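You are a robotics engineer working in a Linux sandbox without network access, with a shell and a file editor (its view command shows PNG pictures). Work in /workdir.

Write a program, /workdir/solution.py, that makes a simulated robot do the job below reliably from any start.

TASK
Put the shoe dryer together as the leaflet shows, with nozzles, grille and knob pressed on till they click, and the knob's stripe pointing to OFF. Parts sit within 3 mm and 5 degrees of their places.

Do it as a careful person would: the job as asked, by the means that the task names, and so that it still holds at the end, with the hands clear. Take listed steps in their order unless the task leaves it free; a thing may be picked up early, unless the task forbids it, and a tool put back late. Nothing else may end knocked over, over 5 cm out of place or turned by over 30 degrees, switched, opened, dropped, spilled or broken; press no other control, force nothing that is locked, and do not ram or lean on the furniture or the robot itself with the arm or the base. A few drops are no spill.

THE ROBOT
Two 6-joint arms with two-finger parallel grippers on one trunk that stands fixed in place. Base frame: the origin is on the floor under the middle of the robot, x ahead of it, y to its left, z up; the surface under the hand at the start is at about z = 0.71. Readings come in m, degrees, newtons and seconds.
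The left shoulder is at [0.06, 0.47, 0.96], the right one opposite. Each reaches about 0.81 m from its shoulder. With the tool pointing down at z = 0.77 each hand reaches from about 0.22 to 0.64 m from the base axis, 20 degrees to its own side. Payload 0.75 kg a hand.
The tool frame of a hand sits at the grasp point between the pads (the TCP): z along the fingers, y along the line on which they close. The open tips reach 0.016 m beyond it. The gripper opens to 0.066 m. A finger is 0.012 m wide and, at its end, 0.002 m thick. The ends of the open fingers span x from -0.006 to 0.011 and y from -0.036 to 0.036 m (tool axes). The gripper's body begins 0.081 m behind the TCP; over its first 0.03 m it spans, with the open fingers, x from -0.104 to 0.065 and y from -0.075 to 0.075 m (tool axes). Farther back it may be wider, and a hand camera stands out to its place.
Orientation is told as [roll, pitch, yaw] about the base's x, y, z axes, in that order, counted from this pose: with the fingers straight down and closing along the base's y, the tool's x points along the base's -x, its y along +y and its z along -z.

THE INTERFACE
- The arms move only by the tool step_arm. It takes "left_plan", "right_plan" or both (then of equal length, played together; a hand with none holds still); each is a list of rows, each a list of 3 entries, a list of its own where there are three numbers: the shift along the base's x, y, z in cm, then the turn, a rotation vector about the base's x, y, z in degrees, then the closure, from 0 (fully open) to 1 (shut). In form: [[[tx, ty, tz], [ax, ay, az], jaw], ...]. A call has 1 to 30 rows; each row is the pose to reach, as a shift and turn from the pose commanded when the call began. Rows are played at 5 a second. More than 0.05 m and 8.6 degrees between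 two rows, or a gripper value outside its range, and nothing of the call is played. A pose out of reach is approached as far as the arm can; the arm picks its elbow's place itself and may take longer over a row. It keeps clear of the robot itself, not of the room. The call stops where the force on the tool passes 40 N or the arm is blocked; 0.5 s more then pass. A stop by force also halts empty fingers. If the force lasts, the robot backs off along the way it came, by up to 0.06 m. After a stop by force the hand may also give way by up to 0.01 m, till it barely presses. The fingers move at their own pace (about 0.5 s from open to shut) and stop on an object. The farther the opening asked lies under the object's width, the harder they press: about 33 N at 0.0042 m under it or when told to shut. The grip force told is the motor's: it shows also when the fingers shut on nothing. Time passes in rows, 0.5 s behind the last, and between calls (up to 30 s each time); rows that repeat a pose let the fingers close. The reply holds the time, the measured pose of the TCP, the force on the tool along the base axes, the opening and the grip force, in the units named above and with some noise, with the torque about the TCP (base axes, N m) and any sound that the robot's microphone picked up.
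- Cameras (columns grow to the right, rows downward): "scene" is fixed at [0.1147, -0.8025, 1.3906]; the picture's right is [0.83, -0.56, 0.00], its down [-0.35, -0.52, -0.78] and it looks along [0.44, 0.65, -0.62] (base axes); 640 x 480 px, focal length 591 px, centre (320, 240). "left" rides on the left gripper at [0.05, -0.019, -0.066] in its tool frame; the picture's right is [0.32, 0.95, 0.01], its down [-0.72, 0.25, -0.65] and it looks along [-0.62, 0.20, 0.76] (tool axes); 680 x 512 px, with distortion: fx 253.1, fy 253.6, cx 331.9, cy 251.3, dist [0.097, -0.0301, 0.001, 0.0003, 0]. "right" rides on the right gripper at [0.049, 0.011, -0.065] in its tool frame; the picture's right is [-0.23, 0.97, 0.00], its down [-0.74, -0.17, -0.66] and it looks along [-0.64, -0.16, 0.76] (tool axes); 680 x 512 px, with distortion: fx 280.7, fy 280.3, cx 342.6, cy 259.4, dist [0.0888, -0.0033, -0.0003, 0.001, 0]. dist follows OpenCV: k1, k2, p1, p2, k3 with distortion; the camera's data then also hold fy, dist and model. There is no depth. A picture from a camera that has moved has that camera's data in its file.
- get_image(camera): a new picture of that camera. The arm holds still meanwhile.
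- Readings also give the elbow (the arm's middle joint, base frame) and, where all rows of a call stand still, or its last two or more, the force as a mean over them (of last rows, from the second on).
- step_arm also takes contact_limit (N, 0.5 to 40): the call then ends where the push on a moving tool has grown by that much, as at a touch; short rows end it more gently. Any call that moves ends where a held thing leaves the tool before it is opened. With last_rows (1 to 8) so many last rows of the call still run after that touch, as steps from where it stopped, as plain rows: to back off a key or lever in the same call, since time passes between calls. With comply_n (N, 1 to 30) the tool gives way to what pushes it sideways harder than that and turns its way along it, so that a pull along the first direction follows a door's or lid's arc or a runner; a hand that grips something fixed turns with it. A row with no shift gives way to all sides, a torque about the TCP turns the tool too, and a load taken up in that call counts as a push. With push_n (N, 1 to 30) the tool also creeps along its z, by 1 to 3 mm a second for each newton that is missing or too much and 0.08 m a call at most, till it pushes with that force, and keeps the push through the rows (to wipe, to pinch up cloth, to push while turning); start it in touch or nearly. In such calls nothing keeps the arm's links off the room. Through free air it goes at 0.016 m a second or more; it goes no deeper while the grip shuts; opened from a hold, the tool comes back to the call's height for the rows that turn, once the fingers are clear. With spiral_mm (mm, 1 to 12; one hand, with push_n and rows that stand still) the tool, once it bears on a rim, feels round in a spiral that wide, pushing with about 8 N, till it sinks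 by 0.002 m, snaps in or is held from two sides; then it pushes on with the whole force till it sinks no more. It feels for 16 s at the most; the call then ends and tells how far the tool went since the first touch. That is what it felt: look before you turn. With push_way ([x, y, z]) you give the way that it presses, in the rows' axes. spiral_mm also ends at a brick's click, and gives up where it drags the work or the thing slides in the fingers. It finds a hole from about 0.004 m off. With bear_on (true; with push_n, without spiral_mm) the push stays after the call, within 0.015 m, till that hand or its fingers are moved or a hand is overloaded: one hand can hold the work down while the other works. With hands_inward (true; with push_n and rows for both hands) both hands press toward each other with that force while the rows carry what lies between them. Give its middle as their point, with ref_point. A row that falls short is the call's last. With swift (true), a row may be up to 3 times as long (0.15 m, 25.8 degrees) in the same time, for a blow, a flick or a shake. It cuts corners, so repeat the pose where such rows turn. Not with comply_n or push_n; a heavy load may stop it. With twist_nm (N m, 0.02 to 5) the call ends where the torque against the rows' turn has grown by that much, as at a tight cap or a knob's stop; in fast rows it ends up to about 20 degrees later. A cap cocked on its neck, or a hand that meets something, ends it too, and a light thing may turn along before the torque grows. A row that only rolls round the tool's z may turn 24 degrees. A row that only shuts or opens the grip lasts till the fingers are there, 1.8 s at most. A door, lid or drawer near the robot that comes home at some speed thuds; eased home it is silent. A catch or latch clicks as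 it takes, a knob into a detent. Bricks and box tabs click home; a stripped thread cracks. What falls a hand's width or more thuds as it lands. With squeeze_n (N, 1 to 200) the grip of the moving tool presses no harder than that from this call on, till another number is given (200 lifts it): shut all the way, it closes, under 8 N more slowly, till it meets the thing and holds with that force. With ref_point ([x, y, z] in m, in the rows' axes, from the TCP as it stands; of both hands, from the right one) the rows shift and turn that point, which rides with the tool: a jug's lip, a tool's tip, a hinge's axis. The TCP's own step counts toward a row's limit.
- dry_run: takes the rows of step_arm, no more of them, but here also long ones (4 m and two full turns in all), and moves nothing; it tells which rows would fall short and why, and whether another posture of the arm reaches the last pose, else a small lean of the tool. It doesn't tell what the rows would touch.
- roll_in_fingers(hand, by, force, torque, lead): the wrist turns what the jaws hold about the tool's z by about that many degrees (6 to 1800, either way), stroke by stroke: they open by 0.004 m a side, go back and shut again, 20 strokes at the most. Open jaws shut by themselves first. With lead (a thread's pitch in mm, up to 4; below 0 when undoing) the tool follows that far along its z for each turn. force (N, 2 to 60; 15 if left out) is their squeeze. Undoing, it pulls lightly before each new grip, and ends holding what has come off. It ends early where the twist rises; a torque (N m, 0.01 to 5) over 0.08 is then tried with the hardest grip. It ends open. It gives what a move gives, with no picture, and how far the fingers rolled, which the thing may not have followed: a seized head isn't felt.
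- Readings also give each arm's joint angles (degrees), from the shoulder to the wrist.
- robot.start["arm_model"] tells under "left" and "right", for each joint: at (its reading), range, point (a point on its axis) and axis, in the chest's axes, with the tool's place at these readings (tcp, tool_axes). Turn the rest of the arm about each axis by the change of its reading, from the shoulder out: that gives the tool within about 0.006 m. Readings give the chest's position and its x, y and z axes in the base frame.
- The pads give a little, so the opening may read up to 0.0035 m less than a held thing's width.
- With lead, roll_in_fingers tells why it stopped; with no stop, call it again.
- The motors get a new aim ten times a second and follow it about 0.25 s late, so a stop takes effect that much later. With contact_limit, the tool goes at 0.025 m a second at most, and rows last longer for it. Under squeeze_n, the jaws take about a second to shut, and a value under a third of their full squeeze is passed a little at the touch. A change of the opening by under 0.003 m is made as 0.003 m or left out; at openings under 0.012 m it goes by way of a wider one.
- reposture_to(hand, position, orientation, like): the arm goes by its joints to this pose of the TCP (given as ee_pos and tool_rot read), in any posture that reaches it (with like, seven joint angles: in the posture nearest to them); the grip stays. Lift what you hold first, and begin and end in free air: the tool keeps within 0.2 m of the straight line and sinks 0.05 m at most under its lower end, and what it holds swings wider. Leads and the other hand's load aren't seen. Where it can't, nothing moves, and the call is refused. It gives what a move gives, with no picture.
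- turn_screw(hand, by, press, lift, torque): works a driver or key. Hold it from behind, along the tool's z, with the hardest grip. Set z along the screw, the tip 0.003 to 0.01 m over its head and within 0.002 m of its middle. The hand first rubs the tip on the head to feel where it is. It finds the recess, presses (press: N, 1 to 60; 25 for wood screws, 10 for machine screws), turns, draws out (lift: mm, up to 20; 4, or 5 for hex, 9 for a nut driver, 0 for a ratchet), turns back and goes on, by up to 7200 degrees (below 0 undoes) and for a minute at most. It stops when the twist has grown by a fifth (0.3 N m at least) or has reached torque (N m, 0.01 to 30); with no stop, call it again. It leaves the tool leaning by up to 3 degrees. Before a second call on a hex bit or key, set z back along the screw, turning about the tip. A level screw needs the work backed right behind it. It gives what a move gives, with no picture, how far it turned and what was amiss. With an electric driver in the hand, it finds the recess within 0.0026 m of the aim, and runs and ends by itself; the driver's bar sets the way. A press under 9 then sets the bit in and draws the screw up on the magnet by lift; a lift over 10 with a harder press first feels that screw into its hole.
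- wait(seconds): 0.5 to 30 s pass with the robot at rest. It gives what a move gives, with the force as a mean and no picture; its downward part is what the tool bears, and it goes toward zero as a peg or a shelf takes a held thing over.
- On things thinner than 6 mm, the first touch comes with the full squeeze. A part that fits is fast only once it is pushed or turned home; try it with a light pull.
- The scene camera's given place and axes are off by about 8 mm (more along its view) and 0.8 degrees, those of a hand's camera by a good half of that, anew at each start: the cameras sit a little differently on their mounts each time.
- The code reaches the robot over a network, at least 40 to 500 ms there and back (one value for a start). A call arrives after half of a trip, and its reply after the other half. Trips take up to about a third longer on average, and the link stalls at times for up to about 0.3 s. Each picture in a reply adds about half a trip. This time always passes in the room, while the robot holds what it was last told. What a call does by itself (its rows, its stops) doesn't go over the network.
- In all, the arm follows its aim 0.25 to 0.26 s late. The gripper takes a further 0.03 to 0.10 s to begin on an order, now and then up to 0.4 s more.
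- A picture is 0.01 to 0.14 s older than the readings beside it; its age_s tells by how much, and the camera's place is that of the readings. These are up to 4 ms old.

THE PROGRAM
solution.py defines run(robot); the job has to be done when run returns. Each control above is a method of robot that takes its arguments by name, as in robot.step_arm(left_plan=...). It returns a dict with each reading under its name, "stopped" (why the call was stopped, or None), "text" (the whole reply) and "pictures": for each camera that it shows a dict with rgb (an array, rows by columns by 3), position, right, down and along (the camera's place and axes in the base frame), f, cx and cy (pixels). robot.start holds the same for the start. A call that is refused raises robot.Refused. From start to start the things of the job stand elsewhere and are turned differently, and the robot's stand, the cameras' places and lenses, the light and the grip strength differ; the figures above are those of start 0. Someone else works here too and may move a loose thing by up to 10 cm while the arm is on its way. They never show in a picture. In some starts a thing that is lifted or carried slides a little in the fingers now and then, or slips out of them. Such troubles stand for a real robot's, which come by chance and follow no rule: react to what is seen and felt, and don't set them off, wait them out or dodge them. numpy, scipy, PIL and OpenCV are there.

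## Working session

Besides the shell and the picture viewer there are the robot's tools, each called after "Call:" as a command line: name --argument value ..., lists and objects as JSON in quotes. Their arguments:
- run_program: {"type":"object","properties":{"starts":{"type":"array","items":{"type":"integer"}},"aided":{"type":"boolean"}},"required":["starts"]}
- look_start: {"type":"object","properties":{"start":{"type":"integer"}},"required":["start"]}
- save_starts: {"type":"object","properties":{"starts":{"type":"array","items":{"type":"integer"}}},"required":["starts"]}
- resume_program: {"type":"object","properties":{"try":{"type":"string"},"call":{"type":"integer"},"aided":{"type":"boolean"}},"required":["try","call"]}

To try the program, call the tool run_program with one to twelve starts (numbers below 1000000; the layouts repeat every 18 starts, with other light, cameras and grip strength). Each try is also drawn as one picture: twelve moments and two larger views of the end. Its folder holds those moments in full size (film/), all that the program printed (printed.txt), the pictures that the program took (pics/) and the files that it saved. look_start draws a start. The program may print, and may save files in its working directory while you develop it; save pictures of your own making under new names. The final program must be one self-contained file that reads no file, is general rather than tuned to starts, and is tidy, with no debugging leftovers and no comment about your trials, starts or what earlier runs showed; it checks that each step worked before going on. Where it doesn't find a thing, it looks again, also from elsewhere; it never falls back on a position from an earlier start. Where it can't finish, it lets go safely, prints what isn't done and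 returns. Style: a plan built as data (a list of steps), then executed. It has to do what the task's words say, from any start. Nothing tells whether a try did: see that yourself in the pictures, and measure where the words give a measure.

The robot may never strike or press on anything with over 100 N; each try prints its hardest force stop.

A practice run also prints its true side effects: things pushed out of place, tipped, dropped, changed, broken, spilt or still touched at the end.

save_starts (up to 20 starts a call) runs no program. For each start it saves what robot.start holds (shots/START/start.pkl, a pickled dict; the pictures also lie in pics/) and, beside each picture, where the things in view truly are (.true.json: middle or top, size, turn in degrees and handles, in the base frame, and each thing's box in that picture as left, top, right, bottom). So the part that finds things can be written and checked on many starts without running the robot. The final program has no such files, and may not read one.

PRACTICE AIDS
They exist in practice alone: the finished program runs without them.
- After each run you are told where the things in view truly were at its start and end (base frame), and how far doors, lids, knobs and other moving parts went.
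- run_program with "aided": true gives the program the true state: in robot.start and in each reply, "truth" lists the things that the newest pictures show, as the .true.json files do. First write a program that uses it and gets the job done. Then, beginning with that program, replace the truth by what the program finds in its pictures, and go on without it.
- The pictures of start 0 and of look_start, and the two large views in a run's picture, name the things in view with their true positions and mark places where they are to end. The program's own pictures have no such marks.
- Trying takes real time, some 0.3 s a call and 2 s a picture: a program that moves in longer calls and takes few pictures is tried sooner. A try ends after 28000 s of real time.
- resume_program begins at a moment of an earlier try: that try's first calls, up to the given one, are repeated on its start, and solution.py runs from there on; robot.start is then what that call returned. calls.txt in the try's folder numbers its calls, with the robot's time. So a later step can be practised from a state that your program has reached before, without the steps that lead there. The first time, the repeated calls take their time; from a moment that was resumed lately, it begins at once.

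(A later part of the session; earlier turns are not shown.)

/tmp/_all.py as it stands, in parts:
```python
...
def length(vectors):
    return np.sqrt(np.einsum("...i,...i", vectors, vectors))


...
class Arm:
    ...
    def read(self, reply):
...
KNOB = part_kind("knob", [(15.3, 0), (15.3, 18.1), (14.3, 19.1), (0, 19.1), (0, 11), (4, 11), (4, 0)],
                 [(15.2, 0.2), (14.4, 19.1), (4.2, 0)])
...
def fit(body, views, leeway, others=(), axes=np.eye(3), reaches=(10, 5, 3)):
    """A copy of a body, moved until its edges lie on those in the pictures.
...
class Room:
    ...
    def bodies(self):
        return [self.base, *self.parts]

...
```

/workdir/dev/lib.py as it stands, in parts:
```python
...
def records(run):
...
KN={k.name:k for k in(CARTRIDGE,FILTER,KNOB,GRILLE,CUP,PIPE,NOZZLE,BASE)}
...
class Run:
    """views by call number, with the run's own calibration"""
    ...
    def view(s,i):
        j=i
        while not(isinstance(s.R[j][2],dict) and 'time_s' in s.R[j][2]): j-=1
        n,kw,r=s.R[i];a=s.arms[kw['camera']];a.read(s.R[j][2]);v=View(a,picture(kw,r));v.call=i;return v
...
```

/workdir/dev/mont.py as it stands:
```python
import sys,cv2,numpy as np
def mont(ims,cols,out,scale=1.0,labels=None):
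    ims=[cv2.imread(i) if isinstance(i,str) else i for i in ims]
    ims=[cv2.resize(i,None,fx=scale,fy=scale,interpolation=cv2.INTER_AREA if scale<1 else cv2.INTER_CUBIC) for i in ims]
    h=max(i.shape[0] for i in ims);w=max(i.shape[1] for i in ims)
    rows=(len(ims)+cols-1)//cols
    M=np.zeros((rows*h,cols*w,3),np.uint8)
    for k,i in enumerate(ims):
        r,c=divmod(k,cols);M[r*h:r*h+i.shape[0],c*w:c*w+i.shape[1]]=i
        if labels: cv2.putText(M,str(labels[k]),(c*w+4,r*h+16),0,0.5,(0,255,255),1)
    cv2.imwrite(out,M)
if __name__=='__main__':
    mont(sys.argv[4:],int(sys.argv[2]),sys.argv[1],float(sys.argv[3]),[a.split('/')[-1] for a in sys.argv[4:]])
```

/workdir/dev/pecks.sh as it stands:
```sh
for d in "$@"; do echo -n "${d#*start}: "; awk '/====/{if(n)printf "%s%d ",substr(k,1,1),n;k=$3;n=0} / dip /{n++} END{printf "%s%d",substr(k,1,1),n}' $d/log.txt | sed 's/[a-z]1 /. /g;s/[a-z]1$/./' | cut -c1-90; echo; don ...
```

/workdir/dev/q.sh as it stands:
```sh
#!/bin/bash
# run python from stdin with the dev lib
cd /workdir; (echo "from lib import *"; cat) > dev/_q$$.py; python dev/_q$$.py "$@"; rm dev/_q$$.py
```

```bash
cd /workdir && cat > dev/t_pecks.py <<'E'
import sys,re,numpy as np
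def vec(l): return np.array(re.search(r'\[(.*?)\]',l).group(1).split(),float)
allf={}
for d in sys.argv[1:]:
    blocks=open(d+'/log.txt').read().split('====')[1:]
    for b in blocks:
        L=b.split('\n');dips=[vec(l) for l in L if ' dip ' in l];fin=[vec(l) for l in L if ' push 0 ' in l]
        if not dips or not fin or int(L[1].split()[0])>720: continue
        allf.setdefault(L[0].split()[0],[]).append(np.r_[fin[0],dips[0][:2]])
        if len(dips)>1: print(d[-2:],L[0][1:].replace('lean ','').split(' cost')[0],'dr',[l.split()[2] for l in L if ' dryer ' in l][0],*['(%.1f %.1f %.1f)'%tuple(x) for x in dips],'-> (%.1f %.1f %.1f)'%tuple(fin[0]))
for k,v in allf.items(): print(k,len(v),np.mean(v,0).round(2),np.std(v,0).round(2))
E
python dev/t_pecks.py runs/012_*
```

```text
19 drip cup left 18.00 dr 0.64 (0.3 -0.3 -0.7) (2.2 -1.1 -1.1) (-1.3 0.5 -6.1) -> (-0.1 0.1 0.5)
19 drip cup left 12.00 dr 0.24 (0.7 -0.4 -1.4) (-0.7 0.6 -5.9) -> (-0.0 0.3 1.1)
19 nozzle right 66.00 dr 0.47 (0.8 -0.1 0.5) (0.7 0.3 0.5) (-0.2 -1.0 -3.2) -> (0.4 0.1 -0.1)
19 nozzle right 18.00 dr 0.70 (1.4 0.2 3.0) (2.8 0.6 2.2) (1.9 1.5 2.3) (3.1 2.4 2.2) (-0.6 -0.8 -3.0) -> (-0.2 -0.3 2.0)
21 grille left 6.00 dr 1.92 (-0.5 -0.5 -0.0) (-0.7 -1.4 -0.3) (-0.0 2.4 -5.0) -> (0.8 2.0 -0.0)
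21 drip cup left 30.00 dr 0.34 (-0.6 -0.7 -1.4) (-0.5 0.8 -6.0) -> (-0.3 -0.8 0.2)
23 drip cup left 30.00 dr 0.57 (0.7 0.9 -1.8) (0.6 0.1 -1.7) (-0.8 0.7 -5.6) -> (0.8 -0.2 1.1)
24 knob right 6.00 dr 0.17 (1.1 0.4 0.3) (0.0 -0.2 -3.5) -> (-0.0 0.1 -0.1)
24 drip cup right 12.00 dr 0.30 (0.6 0.8 -0.4) (-1.1 -0.8 -5.7) -> (-0.5 -0.3 0.6)
24 nozzle left 60.00 dr 0.91 (-0.6 -0.1 -0.3) (0.5 0.6 -3.0) -> (0.4 0.7 1.3)
25 grille left 12.00 dr 0.25 (0.2 -1.2 0.2) (-0.1 0.6 -5.2) -> (-0.1 0.2 0.0)
26 knob right 0.00 dr 0.48 (0.3 -0.3 -0.2) (-0.6 -0.3 -3.6) -> (-0.2 -0.4 -0.3)
26 grille left 30.00 dr 0.70 (0.4 0.6 -0.1) (0.1 0.5 -4.4) -> (-0.4 -0.0 -0.1)
26 drip cup left 48.00 dr 0.35 (0.8 0.8 -1.8) (2.5 0.3 -1.6) (1.8 -0.6 -2.0) (0.8 0.4 -4.6) -> (0.3 -0.2 -0.1)
26 nozzle right 54.00 dr 0.78 (0.2 -0.4 0.0) (-0.4 -0.3 -3.2) (-0.5 -0.2 -3.4) (0.6 1.1 -4.7) -> (0.1 -1.0 1.1)
27 grille left 6.00 dr 0.78 (1.3 -0.4 -0.9) (-0.0 0.7 -5.3) -> (-0.1 0.1 -0.9)
27 nozzle left 66.00 dr 2.79 (0.6 -0.6 0.1) (0.8 1.2 -3.5) -> (0.7 0.3 -0.2)
29 knob right 12.00 dr 0.50 (0.2 0.8 -0.5) (-0.8 0.5 -0.4) (0.3 -0.7 -4.6) -> (0.3 -0.5 -1.3)
30 drip cup right 36.00 dr 0.63 (0.0 0.8 -1.3) (-0.3 -1.3 -6.0) -> (0.3 0.2 -0.4)
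30 drip cup right 24.00 dr 0.64 (0.9 0.7 -0.6) (-0.8 -1.4 -5.8) -> (0.0 -0.2 0.6)
31 drip cup right 18.00 dr 0.44 (0.8 -1.2 -1.4) (-0.6 -0.6 -3.6) -> (-0.6 -0.6 -0.1)
31 nozzle right 72.00 dr 0.87 (1.1 -0.7 2.3) (2.0 -0.4 2.1) (0.9 -0.5 -2.7) -> (0.8 0.9 0.5)
33 drip cup right 12.00 dr 0.18 (0.2 -0.4 -1.6) (-1.0 -1.0 -6.4) -> (0.5 -0.2 0.3)
33 nozzle right 66.00 dr 0.82 (0.8 1.2 -0.2) (0.7 0.5 -0.1) (-0.2 0.6 0.0) (1.4 2.2 -0.1) (-0.1 -1.3 -0.2) (1.8 -0.8 -0.2) (-0.1 1.2 -0.2) -> (1.3 -0.1 1.3)
34 drip cup left 48.00 dr 0.59 (1.9 -0.5 1.0) (1.5 -0.3 -0.1) (2.6 -0.1 -0.2) (0.2 0.6 -5.0) -> (0.0 -0.2 1.1)
34 drip cup right 6.00 dr 0.35 (1.2 0.0 -1.7) (-0.9 -0.6 -5.7) -> (-0.9 -0.8 -0.3)
34 drip cup right 12.00 dr 0.93 (0.4 0.2 -0.9) (-0.3 -0.9 -6.0) -> (-0.8 0.2 0.0)
34 nozzle right 84.00 dr 2.87 (1.8 0.4 -0.2) (1.8 1.1 0.0) (3.0 -0.5 0.0) (3.8 0.6 -3.4) -> (1.0 1.8 -0.3)
cartridge 12 [-0.13 -0.13 -0.38  0.27 -0.13] [0.45 0.38 0.49 0.36 0.32]
filter 12 [-0.01  0.23  0.86 -0.07  0.27] [0.38 0.53 0.64 0.61 0.49]
knob 12 [ 0.1  -0.09 -0.02  0.27  0.07] [0.19 0.23 0.57 0.28 0.35]
grille 12 [-0.11  0.06 -0.03  0.18  0.04] [0.37 0.64 0.45 0.46 0.64]
drip 48 [-0.09 -0.11  0.4  -0.09  0.04] [0.55 0.51 0.92 0.8  0.7 ]
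pipe 48 [-0.09 -0.    0.44  0.04 -0.09] [0.47 0.45 0.64 0.57 0.52]
nozzle 53 [ 0.13  0.07 -0.08  0.19  0.03] [0.63 0.59 0.71 0.64 0.53]
```

```bash
cd /workdir && cat > dev/t_moves.py <<'E'
# lists true movements of things that are not in a hand
from lib import *
for run in sys.argv[1:]:
    run=os.path.basename(run);R=records(run);known=[];out=[];st=R[0][2]
    for i,(n,kw,r) in enumerate(R):
        if not isinstance(r,dict): continue
        if 'time_s' in r: st=r
        if n not in('get_image','start'): continue
        for t in r.get('truth') or []:
            c=np.array(t['centre']);same=[k for k in known if k[0]==t['name']]
            d=min([length(k[1]-c) for k in same],default=0)
            held=any(st[h+'_grasp_force']>10 and length(c-st[h+'_ee_pos'])<.07 for h in('left','right'))
            if i and d>.0016 and not held and i-last_release>9: out.append('%d:%s %.0fmm t%d'%(i,t['name'].split()[-1],d*1e3,t['tilt']))
            if not held and (not i or d>.0016 or not same): known.append((t['name'],c))
        if not i: last_release=-99
        for j in range(max(1,i-12),i):
            a,b=R[j-1][2],R[j][2]
        f=[j for j in range(i+1,min(len(R),i+40)) if isinstance(R[j][2],dict) and max(R[j][2].get('left_grasp_force',0),R[j][2].get('right_grasp_force',0))>10 and not any(R[k][0]=='get_image' for k in range(i+1,j))]
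        if f: last_release=max(f)
    print(run,' | '.join(out))
E
python dev/t_moves.py runs/012_*; awk '$1>=577&&$1<=588' runs/012_start19/log.txt | cut -c1-110;  awk '$1>=459&&$1<=469' runs/012_start31/log.txt | cut -c1-110; grep -h "found nozzle" runs/012_start19/log.txt runs/012_start31/log.txt
```

```text
012_start19 
012_start21 
012_start23 166:knob 192mm t0
012_start24 
012_start25 345:pipe 69mm t90
012_start26 
012_start27 
012_start29 
012_start30 426:pipe 111mm t90
012_start31 108:filter 62mm t0
012_start33 
012_start34 
580 dryer 0.09 0.67 628
580 RESULT nozzle [0.07 0.22 0.18] 0.58 0.59 [0.03 0.25 0.62]
580 ==== nozzle right lean 18.00 cost 0.13 seat
583 seen [-0.54 -4.80 -0.32] 3.03 0.39 0.39 84
585 seen [-0.17 -1.16 -1.15] 2.73 0.37 0.37 106
586 settle [-0.45 -1.14 -0.68] [ 0.06  0.00  0.09 -0.43  0.13  0.13]
587 seen [-0.96 -1.88 -0.53] 0.32 0.52 0.52 129
588 closed 34.00 35.93
459 dryer 0.29 0.68 961
459 RESULT nozzle [ 0.29 -0.29  0.14] 0.59 0.59 [ 0.33 -0.31  0.39]
459 ==== nozzle right lean 72.00 cost 1.50 seat
462 seen [0.24 0.08 0.07] 0.50 0.39 0.39 88
464 seen [ 0.61 -0.23  0.32] 0.49 0.35 0.35 111
465 settle [ 1.73 -0.27  0.79] [ 0.01 -0.12 -0.25 -0.46  0.18  0.50]
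466 settle [ 1.26 -0.43  0.26] [ 0.03 -0.10 -0.07 -0.31 -0.13  0.26]
467 settle [-0.11 -0.25 -0.41] [ 0.03  0.11 -0.08 -0.22  0.04  0.13]
468 seen [0.12 0.25 0.00] 0.57 0.29 0.29 132
469 closed 36.40 37.80
72 found nozzle ([0.332, 0.451, 0.722], 90, 0.77) ([0.343, -0.13, 0.722], 90, 0.76) ([0.395, 0.225, 0.735], 1, 0.65) ([0.365, -0.355, 0.729], 88, 0.64)
72 found nozzle ([0.415, 0.249, 0.729], 90, 0.7) ([0.397, 0.169, 0.735], 0, 0.65) ([0.385, -0.389, 0.729], 88, 0.62) ([0.285, -0.377, 0.719], 53, 0.48)
```

```bash
cd /workdir && cat > dev/t_moves.py <<'E'
# lists true movements of loose things that were not made by a hand
from lib import *
for run in sys.argv[1:]:
    run=os.path.basename(run);R=records(run);known=[];st=R[0][2];grips=[]
    for i,(n,kw,r) in enumerate(R):
        if not isinstance(r,dict): continue
        if 'time_s' in r:
            st=r;grips+=[(i,np.array(st[h+'_ee_pos'])) for h in('left','right') if st[h+'_grasp_force']>10]
        if n not in('get_image','start'): continue
        for t in r.get('truth') or []:
            c=np.array(t['centre']);same=[k for k in known if k[0]==t['name'] and length(k[1]-c)<.0025]
            if same: same[0][3]=i
            else: known.append([t['name'],c,i,i,t.get('tilt'),any(i-j<9 and length(p-c)<.065 for j,p in grips)])
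    out=[]
    for k in known:
        old=[o for o in known if o[0]==k[0] and o[3]<k[2] and o[3]>o[2] and length(o[1]-k[1])<.16]
        if not k[5] and k[2] and old:
            o=min(old,key=lambda o:length(o[1]-k[1])+(k[2]-o[3])*1e-3);out.append('%d-%d:%s %.0fmm t%s'%(o[3],k[2],k[0].split()[-1],length(o[1]-k[1])*1e3,k[4]))
    print(run,' | '.join(out))
E
python dev/t_moves.py runs/012_*; dev/q.sh <<'E'
R=records('012_start23');print({t['name'] for n,kw,r in R if isinstance(r,dict) for t in r.get('truth') or []});print([t for n,kw,r in R if isinstance(r,dict) for t in r.get('truth') or [] if 'knob' in t['name']][-1])
E
```

```text
012_start19 78-81:nozzle 4mm t90
012_start21 85-92:nozzle 3mm t90 | 138-141:nozzle 4mm t91
012_start23 189-191:nozzle 94mm t0 | 289-292:nozzle 4mm t90
012_start24 290-293:nozzle 4mm t90 | 290-293:nozzle 5mm t90
012_start25 343-345:pipe 69mm t90
012_start26 85-101:nozzle 4mm t90 | 631-633:nozzle 80mm t0
012_start27 
012_start29 137-140:nozzle 3mm t90
012_start30 207-210:nozzle 3mm t90 | 424-426:pipe 111mm t90
012_start31 106-108:filter 62mm t0 | 127-130:nozzle 4mm t90
012_start33 417-420:nozzle 4mm t90 | 417-420:nozzle 3mm t90 | 553-556:nozzle 65mm t90
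012_start34 177-180:nozzle 3mm t90
{'drip cup', 'air filter', 'timer knob', 'shoe dryer', 'filter grille', 'air nozzle', 'air pipe', 'scent cartridge'}
{'name': 'timer knob', 'centre': [0.448, -0.137, 0.782], 'size': [0.031, 0.031, 0.019], 'yaw': -93.0, 'tilt': 0, 'foot_top_z': [0.772, 0.791]}
```

```bash
cd /workdir && grep -h "RESULT knob" runs/012_*/log.txt | cut -c1-70; for k in cartridge filter grille drip pipe nozzle; do echo -n "$k: "; grep -h "RESULT $k" runs/012_*/log.txt | sed 's/drip cup/drip/;s/[][]/ /g' | awk '{a[NR]=$7; if($4>m1)m1=$4; if($5>m2)m2=$5; if($6>m3)m3=$6; if($8-$7>m4)m4=$8-$7; if(!mn||$7<mn)mn=$7} END{print NR,"max aside",m1,"above",m2,"angle",m3,"askew gain",m4,"min match",mn}'; done
cat > solution.py <<'E'
def run(robot):
    for k in range(3):
        r=robot.step_arm(right_plan=[[[0,0,0],[0,0,i],1] for i in (1,2,3,4,5,6,6,6)],twist_nm=0.8)
        print(r['right_tool_rot'],r['right_moment'],r['stopped'],r.get('heard'))
        print([(t['name'],t['yaw']) for t in robot.get_image(camera='right')['truth'] if t['name'] in('timer knob','shoe dryer')])
    robot.step_arm(right_plan=[[[0,0,0.8],[0,0,0],1]]*3+[[[0,0,0.8],[0,0,0],0.3]]*4)
    robot.step_arm(right_plan=[[[0,0,i],[0,0,0],0.3] for i in (1,2,3,4,5,5,5)])
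    print([(t['name'],t['yaw']) for t in robot.get_image(camera='right')['truth'] if t['name'] in('timer knob','shoe dryer')])
E
```

```text
157 RESULT knob [ 0.59 -0.35  0.42] 0.65 0.71 [ 0.38 -0.40  2.79]
184 RESULT knob [ 0.43 -0.10  0.97] 0.63 0.69 [ 0.41 -0.04  2.66]
159 RESULT knob [ 0.08 -0.24  0.99] 0.64 0.69 [ 0.36 -0.18  2.74]
186 RESULT knob [0.56 1.56 0.72] 0.60 0.61 [0.79 1.51 2.22]
155 RESULT knob [0.31 0.81 1.22] 0.67 0.68 [0.39 0.87 2.18]
164 RESULT knob [ 0.77 -1.14  1.63] 0.68 0.72 [ 0.48 -1.03  3.31]
165 RESULT knob [0.13 0.53 1.86] 0.58 0.58 [0.10 0.59 2.43]
175 RESULT knob [1.04 1.06 0.33] 0.61 0.64 [1.26 0.77 2.28]
169 RESULT knob [ 0.27 -0.01  0.19] 0.67 0.74 [0.10 0.11 2.73]
173 RESULT knob [0.21 0.26 1.33] 0.68 0.70 [0.35 0.62 3.39]
158 RESULT knob [0.25 0.21 0.21] 0.66 0.71 [0.20 0.17 2.06]
171 RESULT knob [0.33 0.54 2.67] 0.59 0.61 [0.46 0.31 3.20]
cartridge: 12 max aside 0.78 above  angle 1.43 askew gain 0.07 min match 0.45
filter: 12 max aside 1.23 above 0.76 angle 3.15 askew gain 0.12 min match 0.46
grille: 12 max aside 0.81 above 0.85 angle 0.17 askew gain 0.01 min match 0.64
drip: 48 max aside 1.63 above 0.79 angle 0.31 askew gain 0.03 min match 0.64
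pipe: 48 max aside 0.93 above 0.64 angle 0.49 askew gain 0.04 min match 0.55
nozzle: 92 max aside 0.96 above 1.41 angle 2.98 askew gain 0.21 min match 0.31
```

Call:
resume_program --try "012_start23" --call 153 --aided true

```text
start 23: the program ran to its end; ended at 402 s after 9 calls; force stops 0; side effects: none; picture: runs/013_start23/film.png
truly, at the start (base frame, m): shoe dryer middle [0.497, -0.068, 0.757], turned -94.0 degrees; drip cup middle [0.396, 0.254, 0.733], turned -172.0 degrees; air pipe middle [0.618, 0.237, 0.782], turned -86.0 degrees; drip cup middle [0.514, 0.158, 0.733], turned -94.0 degrees; air pipe middle [0.591, 0.166, 0.782], turned 117.0 degrees; drip cup middle [0.287, -0.349, 0.733], turned 173.0 degrees; air pipe middle [0.545, -0.301, 0.782], turned -10.0 degrees; drip cup middle [0.416, -0.393, 0.733], turned 66.0 degrees; air pipe middle [0.532, -0.375, 0.782], turned -163.0 degrees; air filter middle [0.329, 0.327, 0.729], turned -167.0 degrees; scent cartridge middle [0.295, -0.219, 0.743], turned -101.0 degrees; air nozzle middle [0.431, 0.414, 0.734], turned -157.0 degrees; air nozzle middle [0.438, 0.164, 0.747], turned -94.0 degrees; air nozzle middle [0.443, -0.242, 0.742], turned -168.0 degrees; air nozzle middle [0.358, -0.354, 0.747], turned -96.0 degrees; filter grille middle [0.368, 0.169, 0.735], turned -94.0 degrees
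truly, at the end (base frame, m): shoe dryer middle [0.497, -0.069, 0.757], turned -94.0 degrees; drip cup middle [0.396, 0.254, 0.733], turned -172.0 degrees; air pipe middle [0.618, 0.237, 0.782], turned -86.0 degrees; drip cup middle [0.514, 0.158, 0.733], turned -94.0 degrees; air pipe middle [0.591, 0.166, 0.782], turned 117.0 degrees; drip cup middle [0.287, -0.349, 0.733], turned 173.0 degrees; air pipe middle [0.545, -0.301, 0.782], turned -10.0 degrees; drip cup middle [0.416, -0.393, 0.733], turned 66.0 degrees; air pipe middle [0.532, -0.375, 0.782], turned -163.0 degrees; air filter middle [0.462, 0.006, 0.781], turned -56.0 degrees; scent cartridge middle [0.458, -0.066, 0.791], turned 86.0 degrees; air nozzle middle [0.431, 0.414, 0.734], turned -157.0 degrees; air nozzle middle [0.438, 0.164, 0.747], turned -94.0 degrees; air nozzle middle [0.443, -0.242, 0.742], turned -161.0 degrees; air nozzle middle [0.358, -0.354, 0.747], turned -96.0 degrees; filter grille middle [0.368, 0.169, 0.735], turned -94.0 degrees
[-0.3, 2.9, 170.0] [-0.12, 0.06, -0.04] None None
[('shoe dryer', -94.0)]
[-0.2, 2.6, 176.0] [-0.17, 0.01, -0.05] None None
[('shoe dryer', -94.0)]
[-0.4, 2.3, -178.2] [-0.2, -0.05, -0.05] None None
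[('shoe dryer', -94.0)]
[('shoe dryer', -94.0)]
```

```bash
cd /workdir; dev/q.sh <<'E'
out=[]
for s in (19,21,23,26,27,31,33,34):
    r=Run(f'012_start{s}');T0=r.R[0][2]['truth']
    L=[int(l.split()[0]) for l in open(f'runs/012_start{s}/log.txt') if 'RESULT' in l]
    H=[int(l.split()[0]) for l in open(f'runs/012_start{s}/log.txt') if ' seen ' in l][::3]
    for c in L+H:
        V=[r.view(i) for i in r.pics if i<=c][-2:] if 0 else [r.view(i) for i in [i for i in r.pics if i<=c][-2 if c in L else -1:]]
        T=r.R[c][2]['truth']
        here=[b for b in r.bodies if any(length(t['centre']-b.centre)<.016 for t in T)]
        for b in r.bodies[1:]:
            if b.kind is KNOB: continue
            near=[v for v in V if length(v.eye-b.centre)<.35]
            if not near: continue
            f=fit(b,near,[3,3,1,2,2,6,0],here)
            out.append((b.kind.name,b in here,f.shown,f.match,s,c))
for k in KN:
  for lo,hi in((15,35),(35,999)):
    for h in(True,False):
        m=[x[3] for x in out if x[0]==k and x[1]==h and lo<=x[2]<hi]
        if m: print(k,lo,h,len(m),np.percentile(m,[0,2,10,50] if h else [50,90,98,100]),end='   ')
    print()
E
```

```text
cartridge 15 False 12 [ 0.00  0.01  0.01  0.01]   
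cartridge 35 True 8 [ 0.48  0.48  0.48  0.52]   cartridge 35 False 21 [ 0.00  0.01  0.01  0.01]   
filter 15 False 11 [ 0.00  0.01  0.01  0.01]   
filter 35 True 8 [ 0.49  0.49  0.51  0.55]   filter 35 False 20 [ 0.01  0.01  0.01  0.01]   


grille 15 True 1 [ 0.48  0.48  0.48  0.48]   grille 15 False 8 [ 0.01  0.02  0.04  0.04]   
grille 35 True 27 [ 0.47  0.53  0.65  0.71]   grille 35 False 40 [ 0.02  0.06  0.07  0.09]   
drip cup 15 True 7 [ 0.12  0.16  0.32  0.56]   drip cup 15 False 17 [ 0.01  0.09  0.23  0.29]   
drip cup 35 True 120 [ 0.41  0.47  0.52  0.67]   drip cup 35 False 113 [ 0.01  0.08  0.17  0.44]   
pipe 15 True 40 [ 0.29  0.30  0.43  0.64]   pipe 15 False 18 [ 0.00  0.01  0.06  0.09]   
pipe 35 True 145 [ 0.27  0.30  0.43  0.64]   pipe 35 False 67 [ 0.01  0.01  0.03  0.04]   
nozzle 15 True 36 [ 0.04  0.08  0.37  0.53]   nozzle 15 False 9 [ 0.01  0.02  0.02  0.02]   
nozzle 35 True 176 [ 0.04  0.22  0.44  0.58]   nozzle 35 False 17 [ 0.01  0.02  0.09  0.12]   
```

```bash
cd /workdir && ls && wc -l src/*.py && cat dev/build.sh && cat src/a_head.py src/b_arm.py
```

```text
dev
pics
runs
shots
solution.py
src
start0
view
   93 src/a_head.py
  215 src/b_arm.py
  224 src/c_view.py
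  298 src/d_shape.py
  194 src/e_find.py
  171 src/f_room.py
  151 src/g_plan.py
  431 src/h_job.py
 1777 total
#!/bin/bash
# build.sh -> test build with recorder; build.sh final -> clean build
cd /workdir
if [ "$1" = final ]; then cat src/*.py | grep -v '# DEV$' > solution.py; else cat src/*.py $1 dev/rec.py > solution.py; fi
python -c "import solution" && wc -l solution.py
"""Assemble the shoe dryer with two soft arms and their hand cameras.

The robot first photographs the table from many postures and calibrates its own joints and
cameras on those pictures.  It finds the base and the parts by fitting their shapes to the
pictures, then works through PLAN.  Each part is looked at again before it is gripped,
measured in the fingers, set on its seat, pressed home and checked.  Units: m, rad, N.
"""
import copy
import itertools
from dataclasses import dataclass

import cv2
import numpy as np
from scipy import ndimage
from scipy.spatial import KDTree
from scipy.spatial.transform import Rotation

MM = 1e-3
DEG = np.pi / 180
UP = np.array([0.0, 0.0, 1.0])


class Setback(Exception):
    """An action did not have its effect; the step looks again and starts over."""


# ---------------------------------------------------------------- geometry

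def shift(x=0.0, y=0.0, z=0.0):
    """Translations as 4 x 4 poses; the arguments broadcast."""
    offset = np.stack(np.broadcast_arrays(x, y, z), -1)
    pose = np.tile(np.eye(4), offset.shape[:-1] + (1, 1))
    pose[..., :3, 3] = offset
    return pose


def turn(axis, angle):
    """Rotations about "x", "y" or "z" as 4 x 4 poses."""
    i, j = {"x": (1, 2), "y": (2, 0), "z": (0, 1)}[axis]
    pose = np.tile(np.eye(4), np.shape(angle) + (1, 1))
    pose[..., i, i] = pose[..., j, j] = np.cos(angle)
    pose[..., j, i] = np.sin(angle)
    pose[..., i, j] = -pose[..., j, i]
    return pose


def nudge(twist):
    """The pose made of a shift and a rotation vector."""
    pose = shift(*twist[:3])
    pose[:3, :3] = cv2.Rodrigues(np.asarray(twist[3:6], float))[0]
    return pose


def twist_of(pose):
    return np.r_[pose[:3, 3], Rotation.from_matrix(pose[:3, :3]).as_rotvec()]


def inverse(pose):
    return np.linalg.inv(pose)


def to_world(pose, points):
    return points @ np.swapaxes(pose[..., :3, :3], -1, -2) + (
        pose[..., None, :3, 3] if pose.ndim > 2 else pose[:3, 3])


def to_local(pose, points):
    return (points - pose[:3, 3]) @ pose[:3, :3]


def length(vectors):
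    return np.sqrt(np.einsum("...i,...i", vectors, vectors))


def unit(vectors):
    return vectors / (length(vectors)[..., None] + 1e-12)


def angle_between(a, b):
    """How far the orientations of two poses differ."""
    trace = (a[..., :3, :3] * b[..., :3, :3]).sum((-1, -2))
    return np.arccos(np.clip((trace - 1) / 2, -1, 1))


def wrapped(angle):
    return (angle + np.pi) % (2 * np.pi) - np.pi


def tool_pose(point, heading, lean, spin=0.0):
    """The tool at a point, its fingers leaning from straight down toward a heading."""
    return shift(*point) @ turn("z", heading) @ turn("y", np.pi - lean) @ turn("z", spin)


# ---------------------------------------------------------------- arms

UPPER_ARM = np.array([0.05955, 0.0, 0.3])
FOREARM = 0.3
HAND = 0.19975
OPENING = 0.066
JOINT_LOW = np.array([-100, -95, 36, -168, 14, -168]) * DEG
JOINT_HIGH = np.array([120, 64, 165, 168, 120, 168]) * DEG
STIFFNESS = np.array([140.0, 235, 335, 78, 105, 10])      # N m / rad
# How far the joints hang under their aim and trail it: always, and per N m of the arm's weight.
SAG = np.array([[0, 0.05, 0.3, 0, 0.05, 0], [0, 0.2, 0, 0.7, 0.3, 0.8]]) * DEG
FRICTION = np.array([[0.13, 0.47, 0.36, 0.1, 0.15, 0.12], [0, 0.1, 0, 0, 0, 0]]) * DEG


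class Arm:
    """Kinematics and friction-aware motion of one arm, planned in joint angles."""

    def __init__(self, robot, side):
        self.robot, self.side = robot, side
        self.sign = 1 if side == "right" else -1
        self.shoulder = np.array([0.06, -0.47 * self.sign, 0.96])
        self.correct(np.zeros(18))
        self.aim, self.aim_known = None, False      # the commanded joints
        self.jaw = 0.0
        self.load = self.held = None        # the part in the fingers, and its pose in the tool's frame
        self.heard = ""
        self.white, self.wood = np.ones(3, "f4"), 0.33      # how its camera shows these
        self.read(robot.start)

    def correct(self, errors):
        """Adopt a calibration: joint zeros, the camera's seat and the shoulder's seat."""
        self.errors = errors
        self.zeros, self.mount = errors[:6], nudge(errors[6:12])
        self.root = shift(*self.shoulder) @ nudge(errors[12:])

    def links(self, q, as_read=False):
        """Poses of the elbow, the wrist and the tool: the true ones, or as the robot reads them."""
        root, q = (shift(*self.shoulder), q) if as_read else (self.root, q + self.zeros)
        q = np.moveaxis(q, -1, 0)
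        elbow = root @ turn("z", self.sign * q[0]) @ turn("y", q[1]) @ shift(*UPPER_ARM)
        wrist = elbow @ turn("y", q[2]) @ shift(z=FOREARM)
        tool = wrist @ turn("z", self.sign * q[3]) @ turn("y", q[4]) @ turn("z", self.sign * q[5])
        return elbow, wrist, tool @ shift(z=HAND)

    def tool_at(self, q, as_read=False):
        return self.links(q, as_read)[2]

    def joints_for(self, tool, as_read=False):
        """Joint angles for tool poses, with the elbow up and the wrist bent forward."""
        tool = inverse(shift(*self.shoulder) if as_read else self.root) @ tool
        x, y, z = np.moveaxis(tool[..., :3, 3] - HAND * tool[..., :3, 2], -1, 0)
        upper, crook = length(UPPER_ARM), np.arctan2(UPPER_ARM[0], UPPER_ARM[2])
        cosine = (x * x + y * y + z * z - upper ** 2 - FOREARM ** 2) / (2 * upper * FOREARM)
        bend, waist = np.arccos(np.clip(cosine, -1, 1)), np.arctan2(y, x)
        pitch = np.arctan2(np.hypot(x, y), z) - np.arctan2(
            FOREARM * np.sin(bend), upper + FOREARM * np.cos(bend))
        m = turn("y", -pitch - bend) @ turn("z", -waist) @ tool
        q = np.stack([self.sign * waist, pitch - crook, bend + crook,
                      self.sign * np.arctan2(m[..., 1, 2], m[..., 0, 2]),
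                      np.arccos(np.clip(m[..., 2, 2], -1, 1)),
                      self.sign * np.arctan2(m[..., 2, 1], -m[..., 2, 0])], -1)
        return q if as_read else q - self.zeros

    @staticmethod
    def leeway(q):
        """How far postures lie inside the joint ranges in use; negative outside."""
        return np.minimum(q - JOINT_LOW, JOINT_HIGH - q).min(-1)

    @property
    def tool(self):
        return self.tool_at(self.q)

    def jacobian(self, q, point=np.zeros(3)):
        """Motion of a point of the tool for each joint, 6 x 3."""
        moved = self.tool_at(q + 1e-5 * np.eye(7, 6)) @ np.r_[point, 1]
        return (moved[:6, :3] - moved[6, :3]) / 1e-5

    def weight_torque(self, q):
        elbow, wrist, tool = self.links(q[..., None, :] + 1e-5 * np.eye(7, 6))
        energy = (9.05 * elbow[..., 2, 3] + 10.5 * wrist[..., 2, 3]
                  + 0.755 * tool[..., 2, 2] - 0.137 * tool[..., 2, 0])
        return (energy[..., 6:] - energy[..., :6]) / 1e-5

    def lag(self, q, way):
        """How far the joints rest from their aim after moving one way (1, -1, or 0 for neither)."""
        weight = self.weight_torque(q)
        return SAG[0] + SAG[1] * weight - way * (FRICTION[0] + FRICTION[1] * np.abs(weight))

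    def read(self, reply):
        self.heard += str(reply.get("heard", ""))
        if self.side + "_ee_pos" in reply:
            told = shift(*reply[self.side + "_ee_pos"])
            told[:3, :3] = Rotation.from_euler("xyz", reply[self.side + "_tool_rot"], True).as_matrix()
            self.q = self.joints_for(told @ turn("y", np.pi), as_read=True)
            self.width = reply[self.side + "_gripper_width"]
            if self.load:
                self.load.pose = self.tool @ self.held

    def hold(self, part, pose):
        """Note that a part is in the fingers, at this pose in the room."""
        self.load, self.held, part.pose = part, inverse(self.tool) @ pose, pose

    def dropped_load(self):
        return self.load and self.width < 8 * MM

    def look(self):
        reply = self.robot.get_image(camera=self.side)
        self.read(reply)
        return View(self, reply["pictures"][self.side])

    def regain_aim(self):
        """In free air, command the present posture outright, as rows count from the last command."""
        if not self.aim_known:
            self.aim = self.q - self.lag(self.q, 0)
            told = self.tool_at(self.aim, as_read=True) @ turn("y", np.pi)
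            self.read(self.robot.reposture_to(
                hand=self.side, position=told[:3, 3].tolist(),
                orientation=Rotation.from_matrix(told[:3, :3]).as_euler("xyz", True).tolist(),
                like=np.insert(self.aim / DEG, 2, 0).tolist()))
            self.aim_known = True

    def play(self, aims):
        """Send joint aims as rows; a Setback if the robot cuts them short."""
        for first in range(0, len(aims), 30):
            begin, batch = self.tool_at(self.aim, as_read=True), aims[first:first + 30]
            poses = self.tool_at(batch, as_read=True)
            shifts = (poses[:, :3, 3] - begin[:3, 3]) * 100
            turns = Rotation.from_matrix(poses[:, :3, :3] @ begin[:3, :3].T).as_rotvec(True)
            rows = [[s, t, self.jaw] for s, t in zip(shifts.tolist(), turns.tolist())]
            reply = self.robot.step_arm(**{self.side + "_plan": rows})
            self.read(reply)
            self.aim = batch[-1]
            if reply["stopped"] or "out of reach" in reply["text"]:
                self.aim, self.aim_known = self.q, False
                raise Setback(reply["stopped"] or f"a pose was out of the {self.side} arm's reach")
            if self.dropped_load():
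                raise Setback(f"the {self.load.kind.name} slipped out of the fingers")

    def glide(self, aims, pace):
        """Play a smooth run of rows from the present aim through the given ones."""
        aims = resampled(np.vstack([self.aim, aims]), 8 * len(aims) + 1)
        poses = self.tool_at(aims, as_read=True)
        rows = np.maximum(length(np.diff(poses[:, :3, 3], axis=0)) / 0.045,
                          angle_between(poses[1:], poses[:-1]) / (8 * DEG)) / pace
        rows = np.r_[0, np.cumsum(rows + 1e-9)]
        count = int(np.ceil(rows[-1] + 1.7))
        speed = np.minimum(1, np.minimum(np.arange(1, count + 1) / 2, np.arange(count, 0, -1) / 3.3))
        marks = np.r_[np.cumsum(speed) / speed.sum(), 1] * rows[-1]
        self.play(np.stack([np.interp(marks, rows, column) for column in aims.T], -1))

    def follow(self, postures, pace=0.9):
        """Move through postures, aiming ahead of each joint by its sag and friction."""
        aims = []
        for begin, end in zip([self.q, *postures], postures):
            stretch = np.linspace(begin, end, 6)
            stretch[0] += (end - begin) * min(0.1, 2 * DEG / (np.abs(end - begin).max() + 1e-9))
            aims.append(stretch - self.lag(stretch, np.clip((end - begin) / (0.1 * DEG), -1, 1)))
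        self.glide(np.vstack(aims), pace)

    def posture_for(self, tool):
        """Like joints_for, near the present posture; a Setback for poses out of reach."""
        q = self.joints_for(tool)
        if self.leeway(q).min() < -5.5 * DEG or np.abs(q - self.q).max() > 80 * DEG:
            raise Setback(f"the {self.side} arm can't take that pose")
        return q

    def move(self, tool, pace=0.3):
        """Move the tool straight to a pose nearby."""
        twist = twist_of(inverse(self.tool) @ tool)
        shares = np.linspace(0, 1, 2 + int(length(twist[:3]) / 0.02))[1:]
        self.follow(self.posture_for(np.array([self.tool @ nudge(twist * share) for share in shares])), pace)

    def miss(self, tool, point):
        """How far a point of the tool lies from where it would at the given pose."""
        return to_world(self.tool, point) - to_world(tool, point)

    def settle(self, tool, point, tolerance):
        """Move to a pose, and again until a point of the tool is where it should be."""
        for _ in range(5):
            self.move(tool, 0.15)
            trace("settle", self.miss(tool, point) / MM, (self.q - self.joints_for(tool)) / DEG)  # DEV
            if length(self.miss(tool, point) * [1, 1, 0.6]) < tolerance:
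                break

    def feel_down(self, tool, sway):
        """Sink slowly to a pose, wavering by an angle in the waist and the wrist."""
        begin, end = self.posture_for(np.array([shift(z=self.tool[2, 3] - tool[2, 3]) @ tool, tool]))
        time = np.linspace(0, 1, 29 if sway else 7)
        aims = np.linspace(begin, end, len(time)) - self.lag(end, np.clip((end - begin) / (0.1 * DEG), -1, 1))
        aims[:, [0, 4]] += (sway * np.minimum(1, 6 - 6 * time) * np.sin(np.outer([11, 7], np.pi * time))).T
        self.play(np.vstack([aims, aims[-1]]))

    def push(self, tool, point, force):
        """Bear straight down with a point of the tool, on the way to a pose below."""
        height = max(0.0, self.miss(tool, point)[2] - 3 * MM)
        above, q = self.posture_for(shift(z=np.array([height + 5 * MM, height])) @ tool)
        way = np.clip((q - above) / (0.1 * DEG), -1, 1) * (force > 0)
        self.glide([q - self.lag(q, way) - self.jacobian(q, point) @ UP * force / STIFFNESS], 0.15)
        trace("push", force, self.miss(tool, point) / MM, _ROBOT.last[self.side + "_wrist_force"], self.heard)  # DEV

    def set_opening(self, opening):
        """The fingers go to this opening with the next rows."""
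        self.jaw = float(np.clip(1 - opening / OPENING, 0, 1))

    def work_fingers(self, opening):
        self.set_opening(opening)
        self.play(np.array([self.aim] * 3))


def resampled(points, count):
    """Evenly numbered points along a polyline."""
    marks = np.linspace(0, len(points) - 1, count)
    return np.stack([np.interp(marks, np.arange(len(points)), column) for column in points.T], -1)
```

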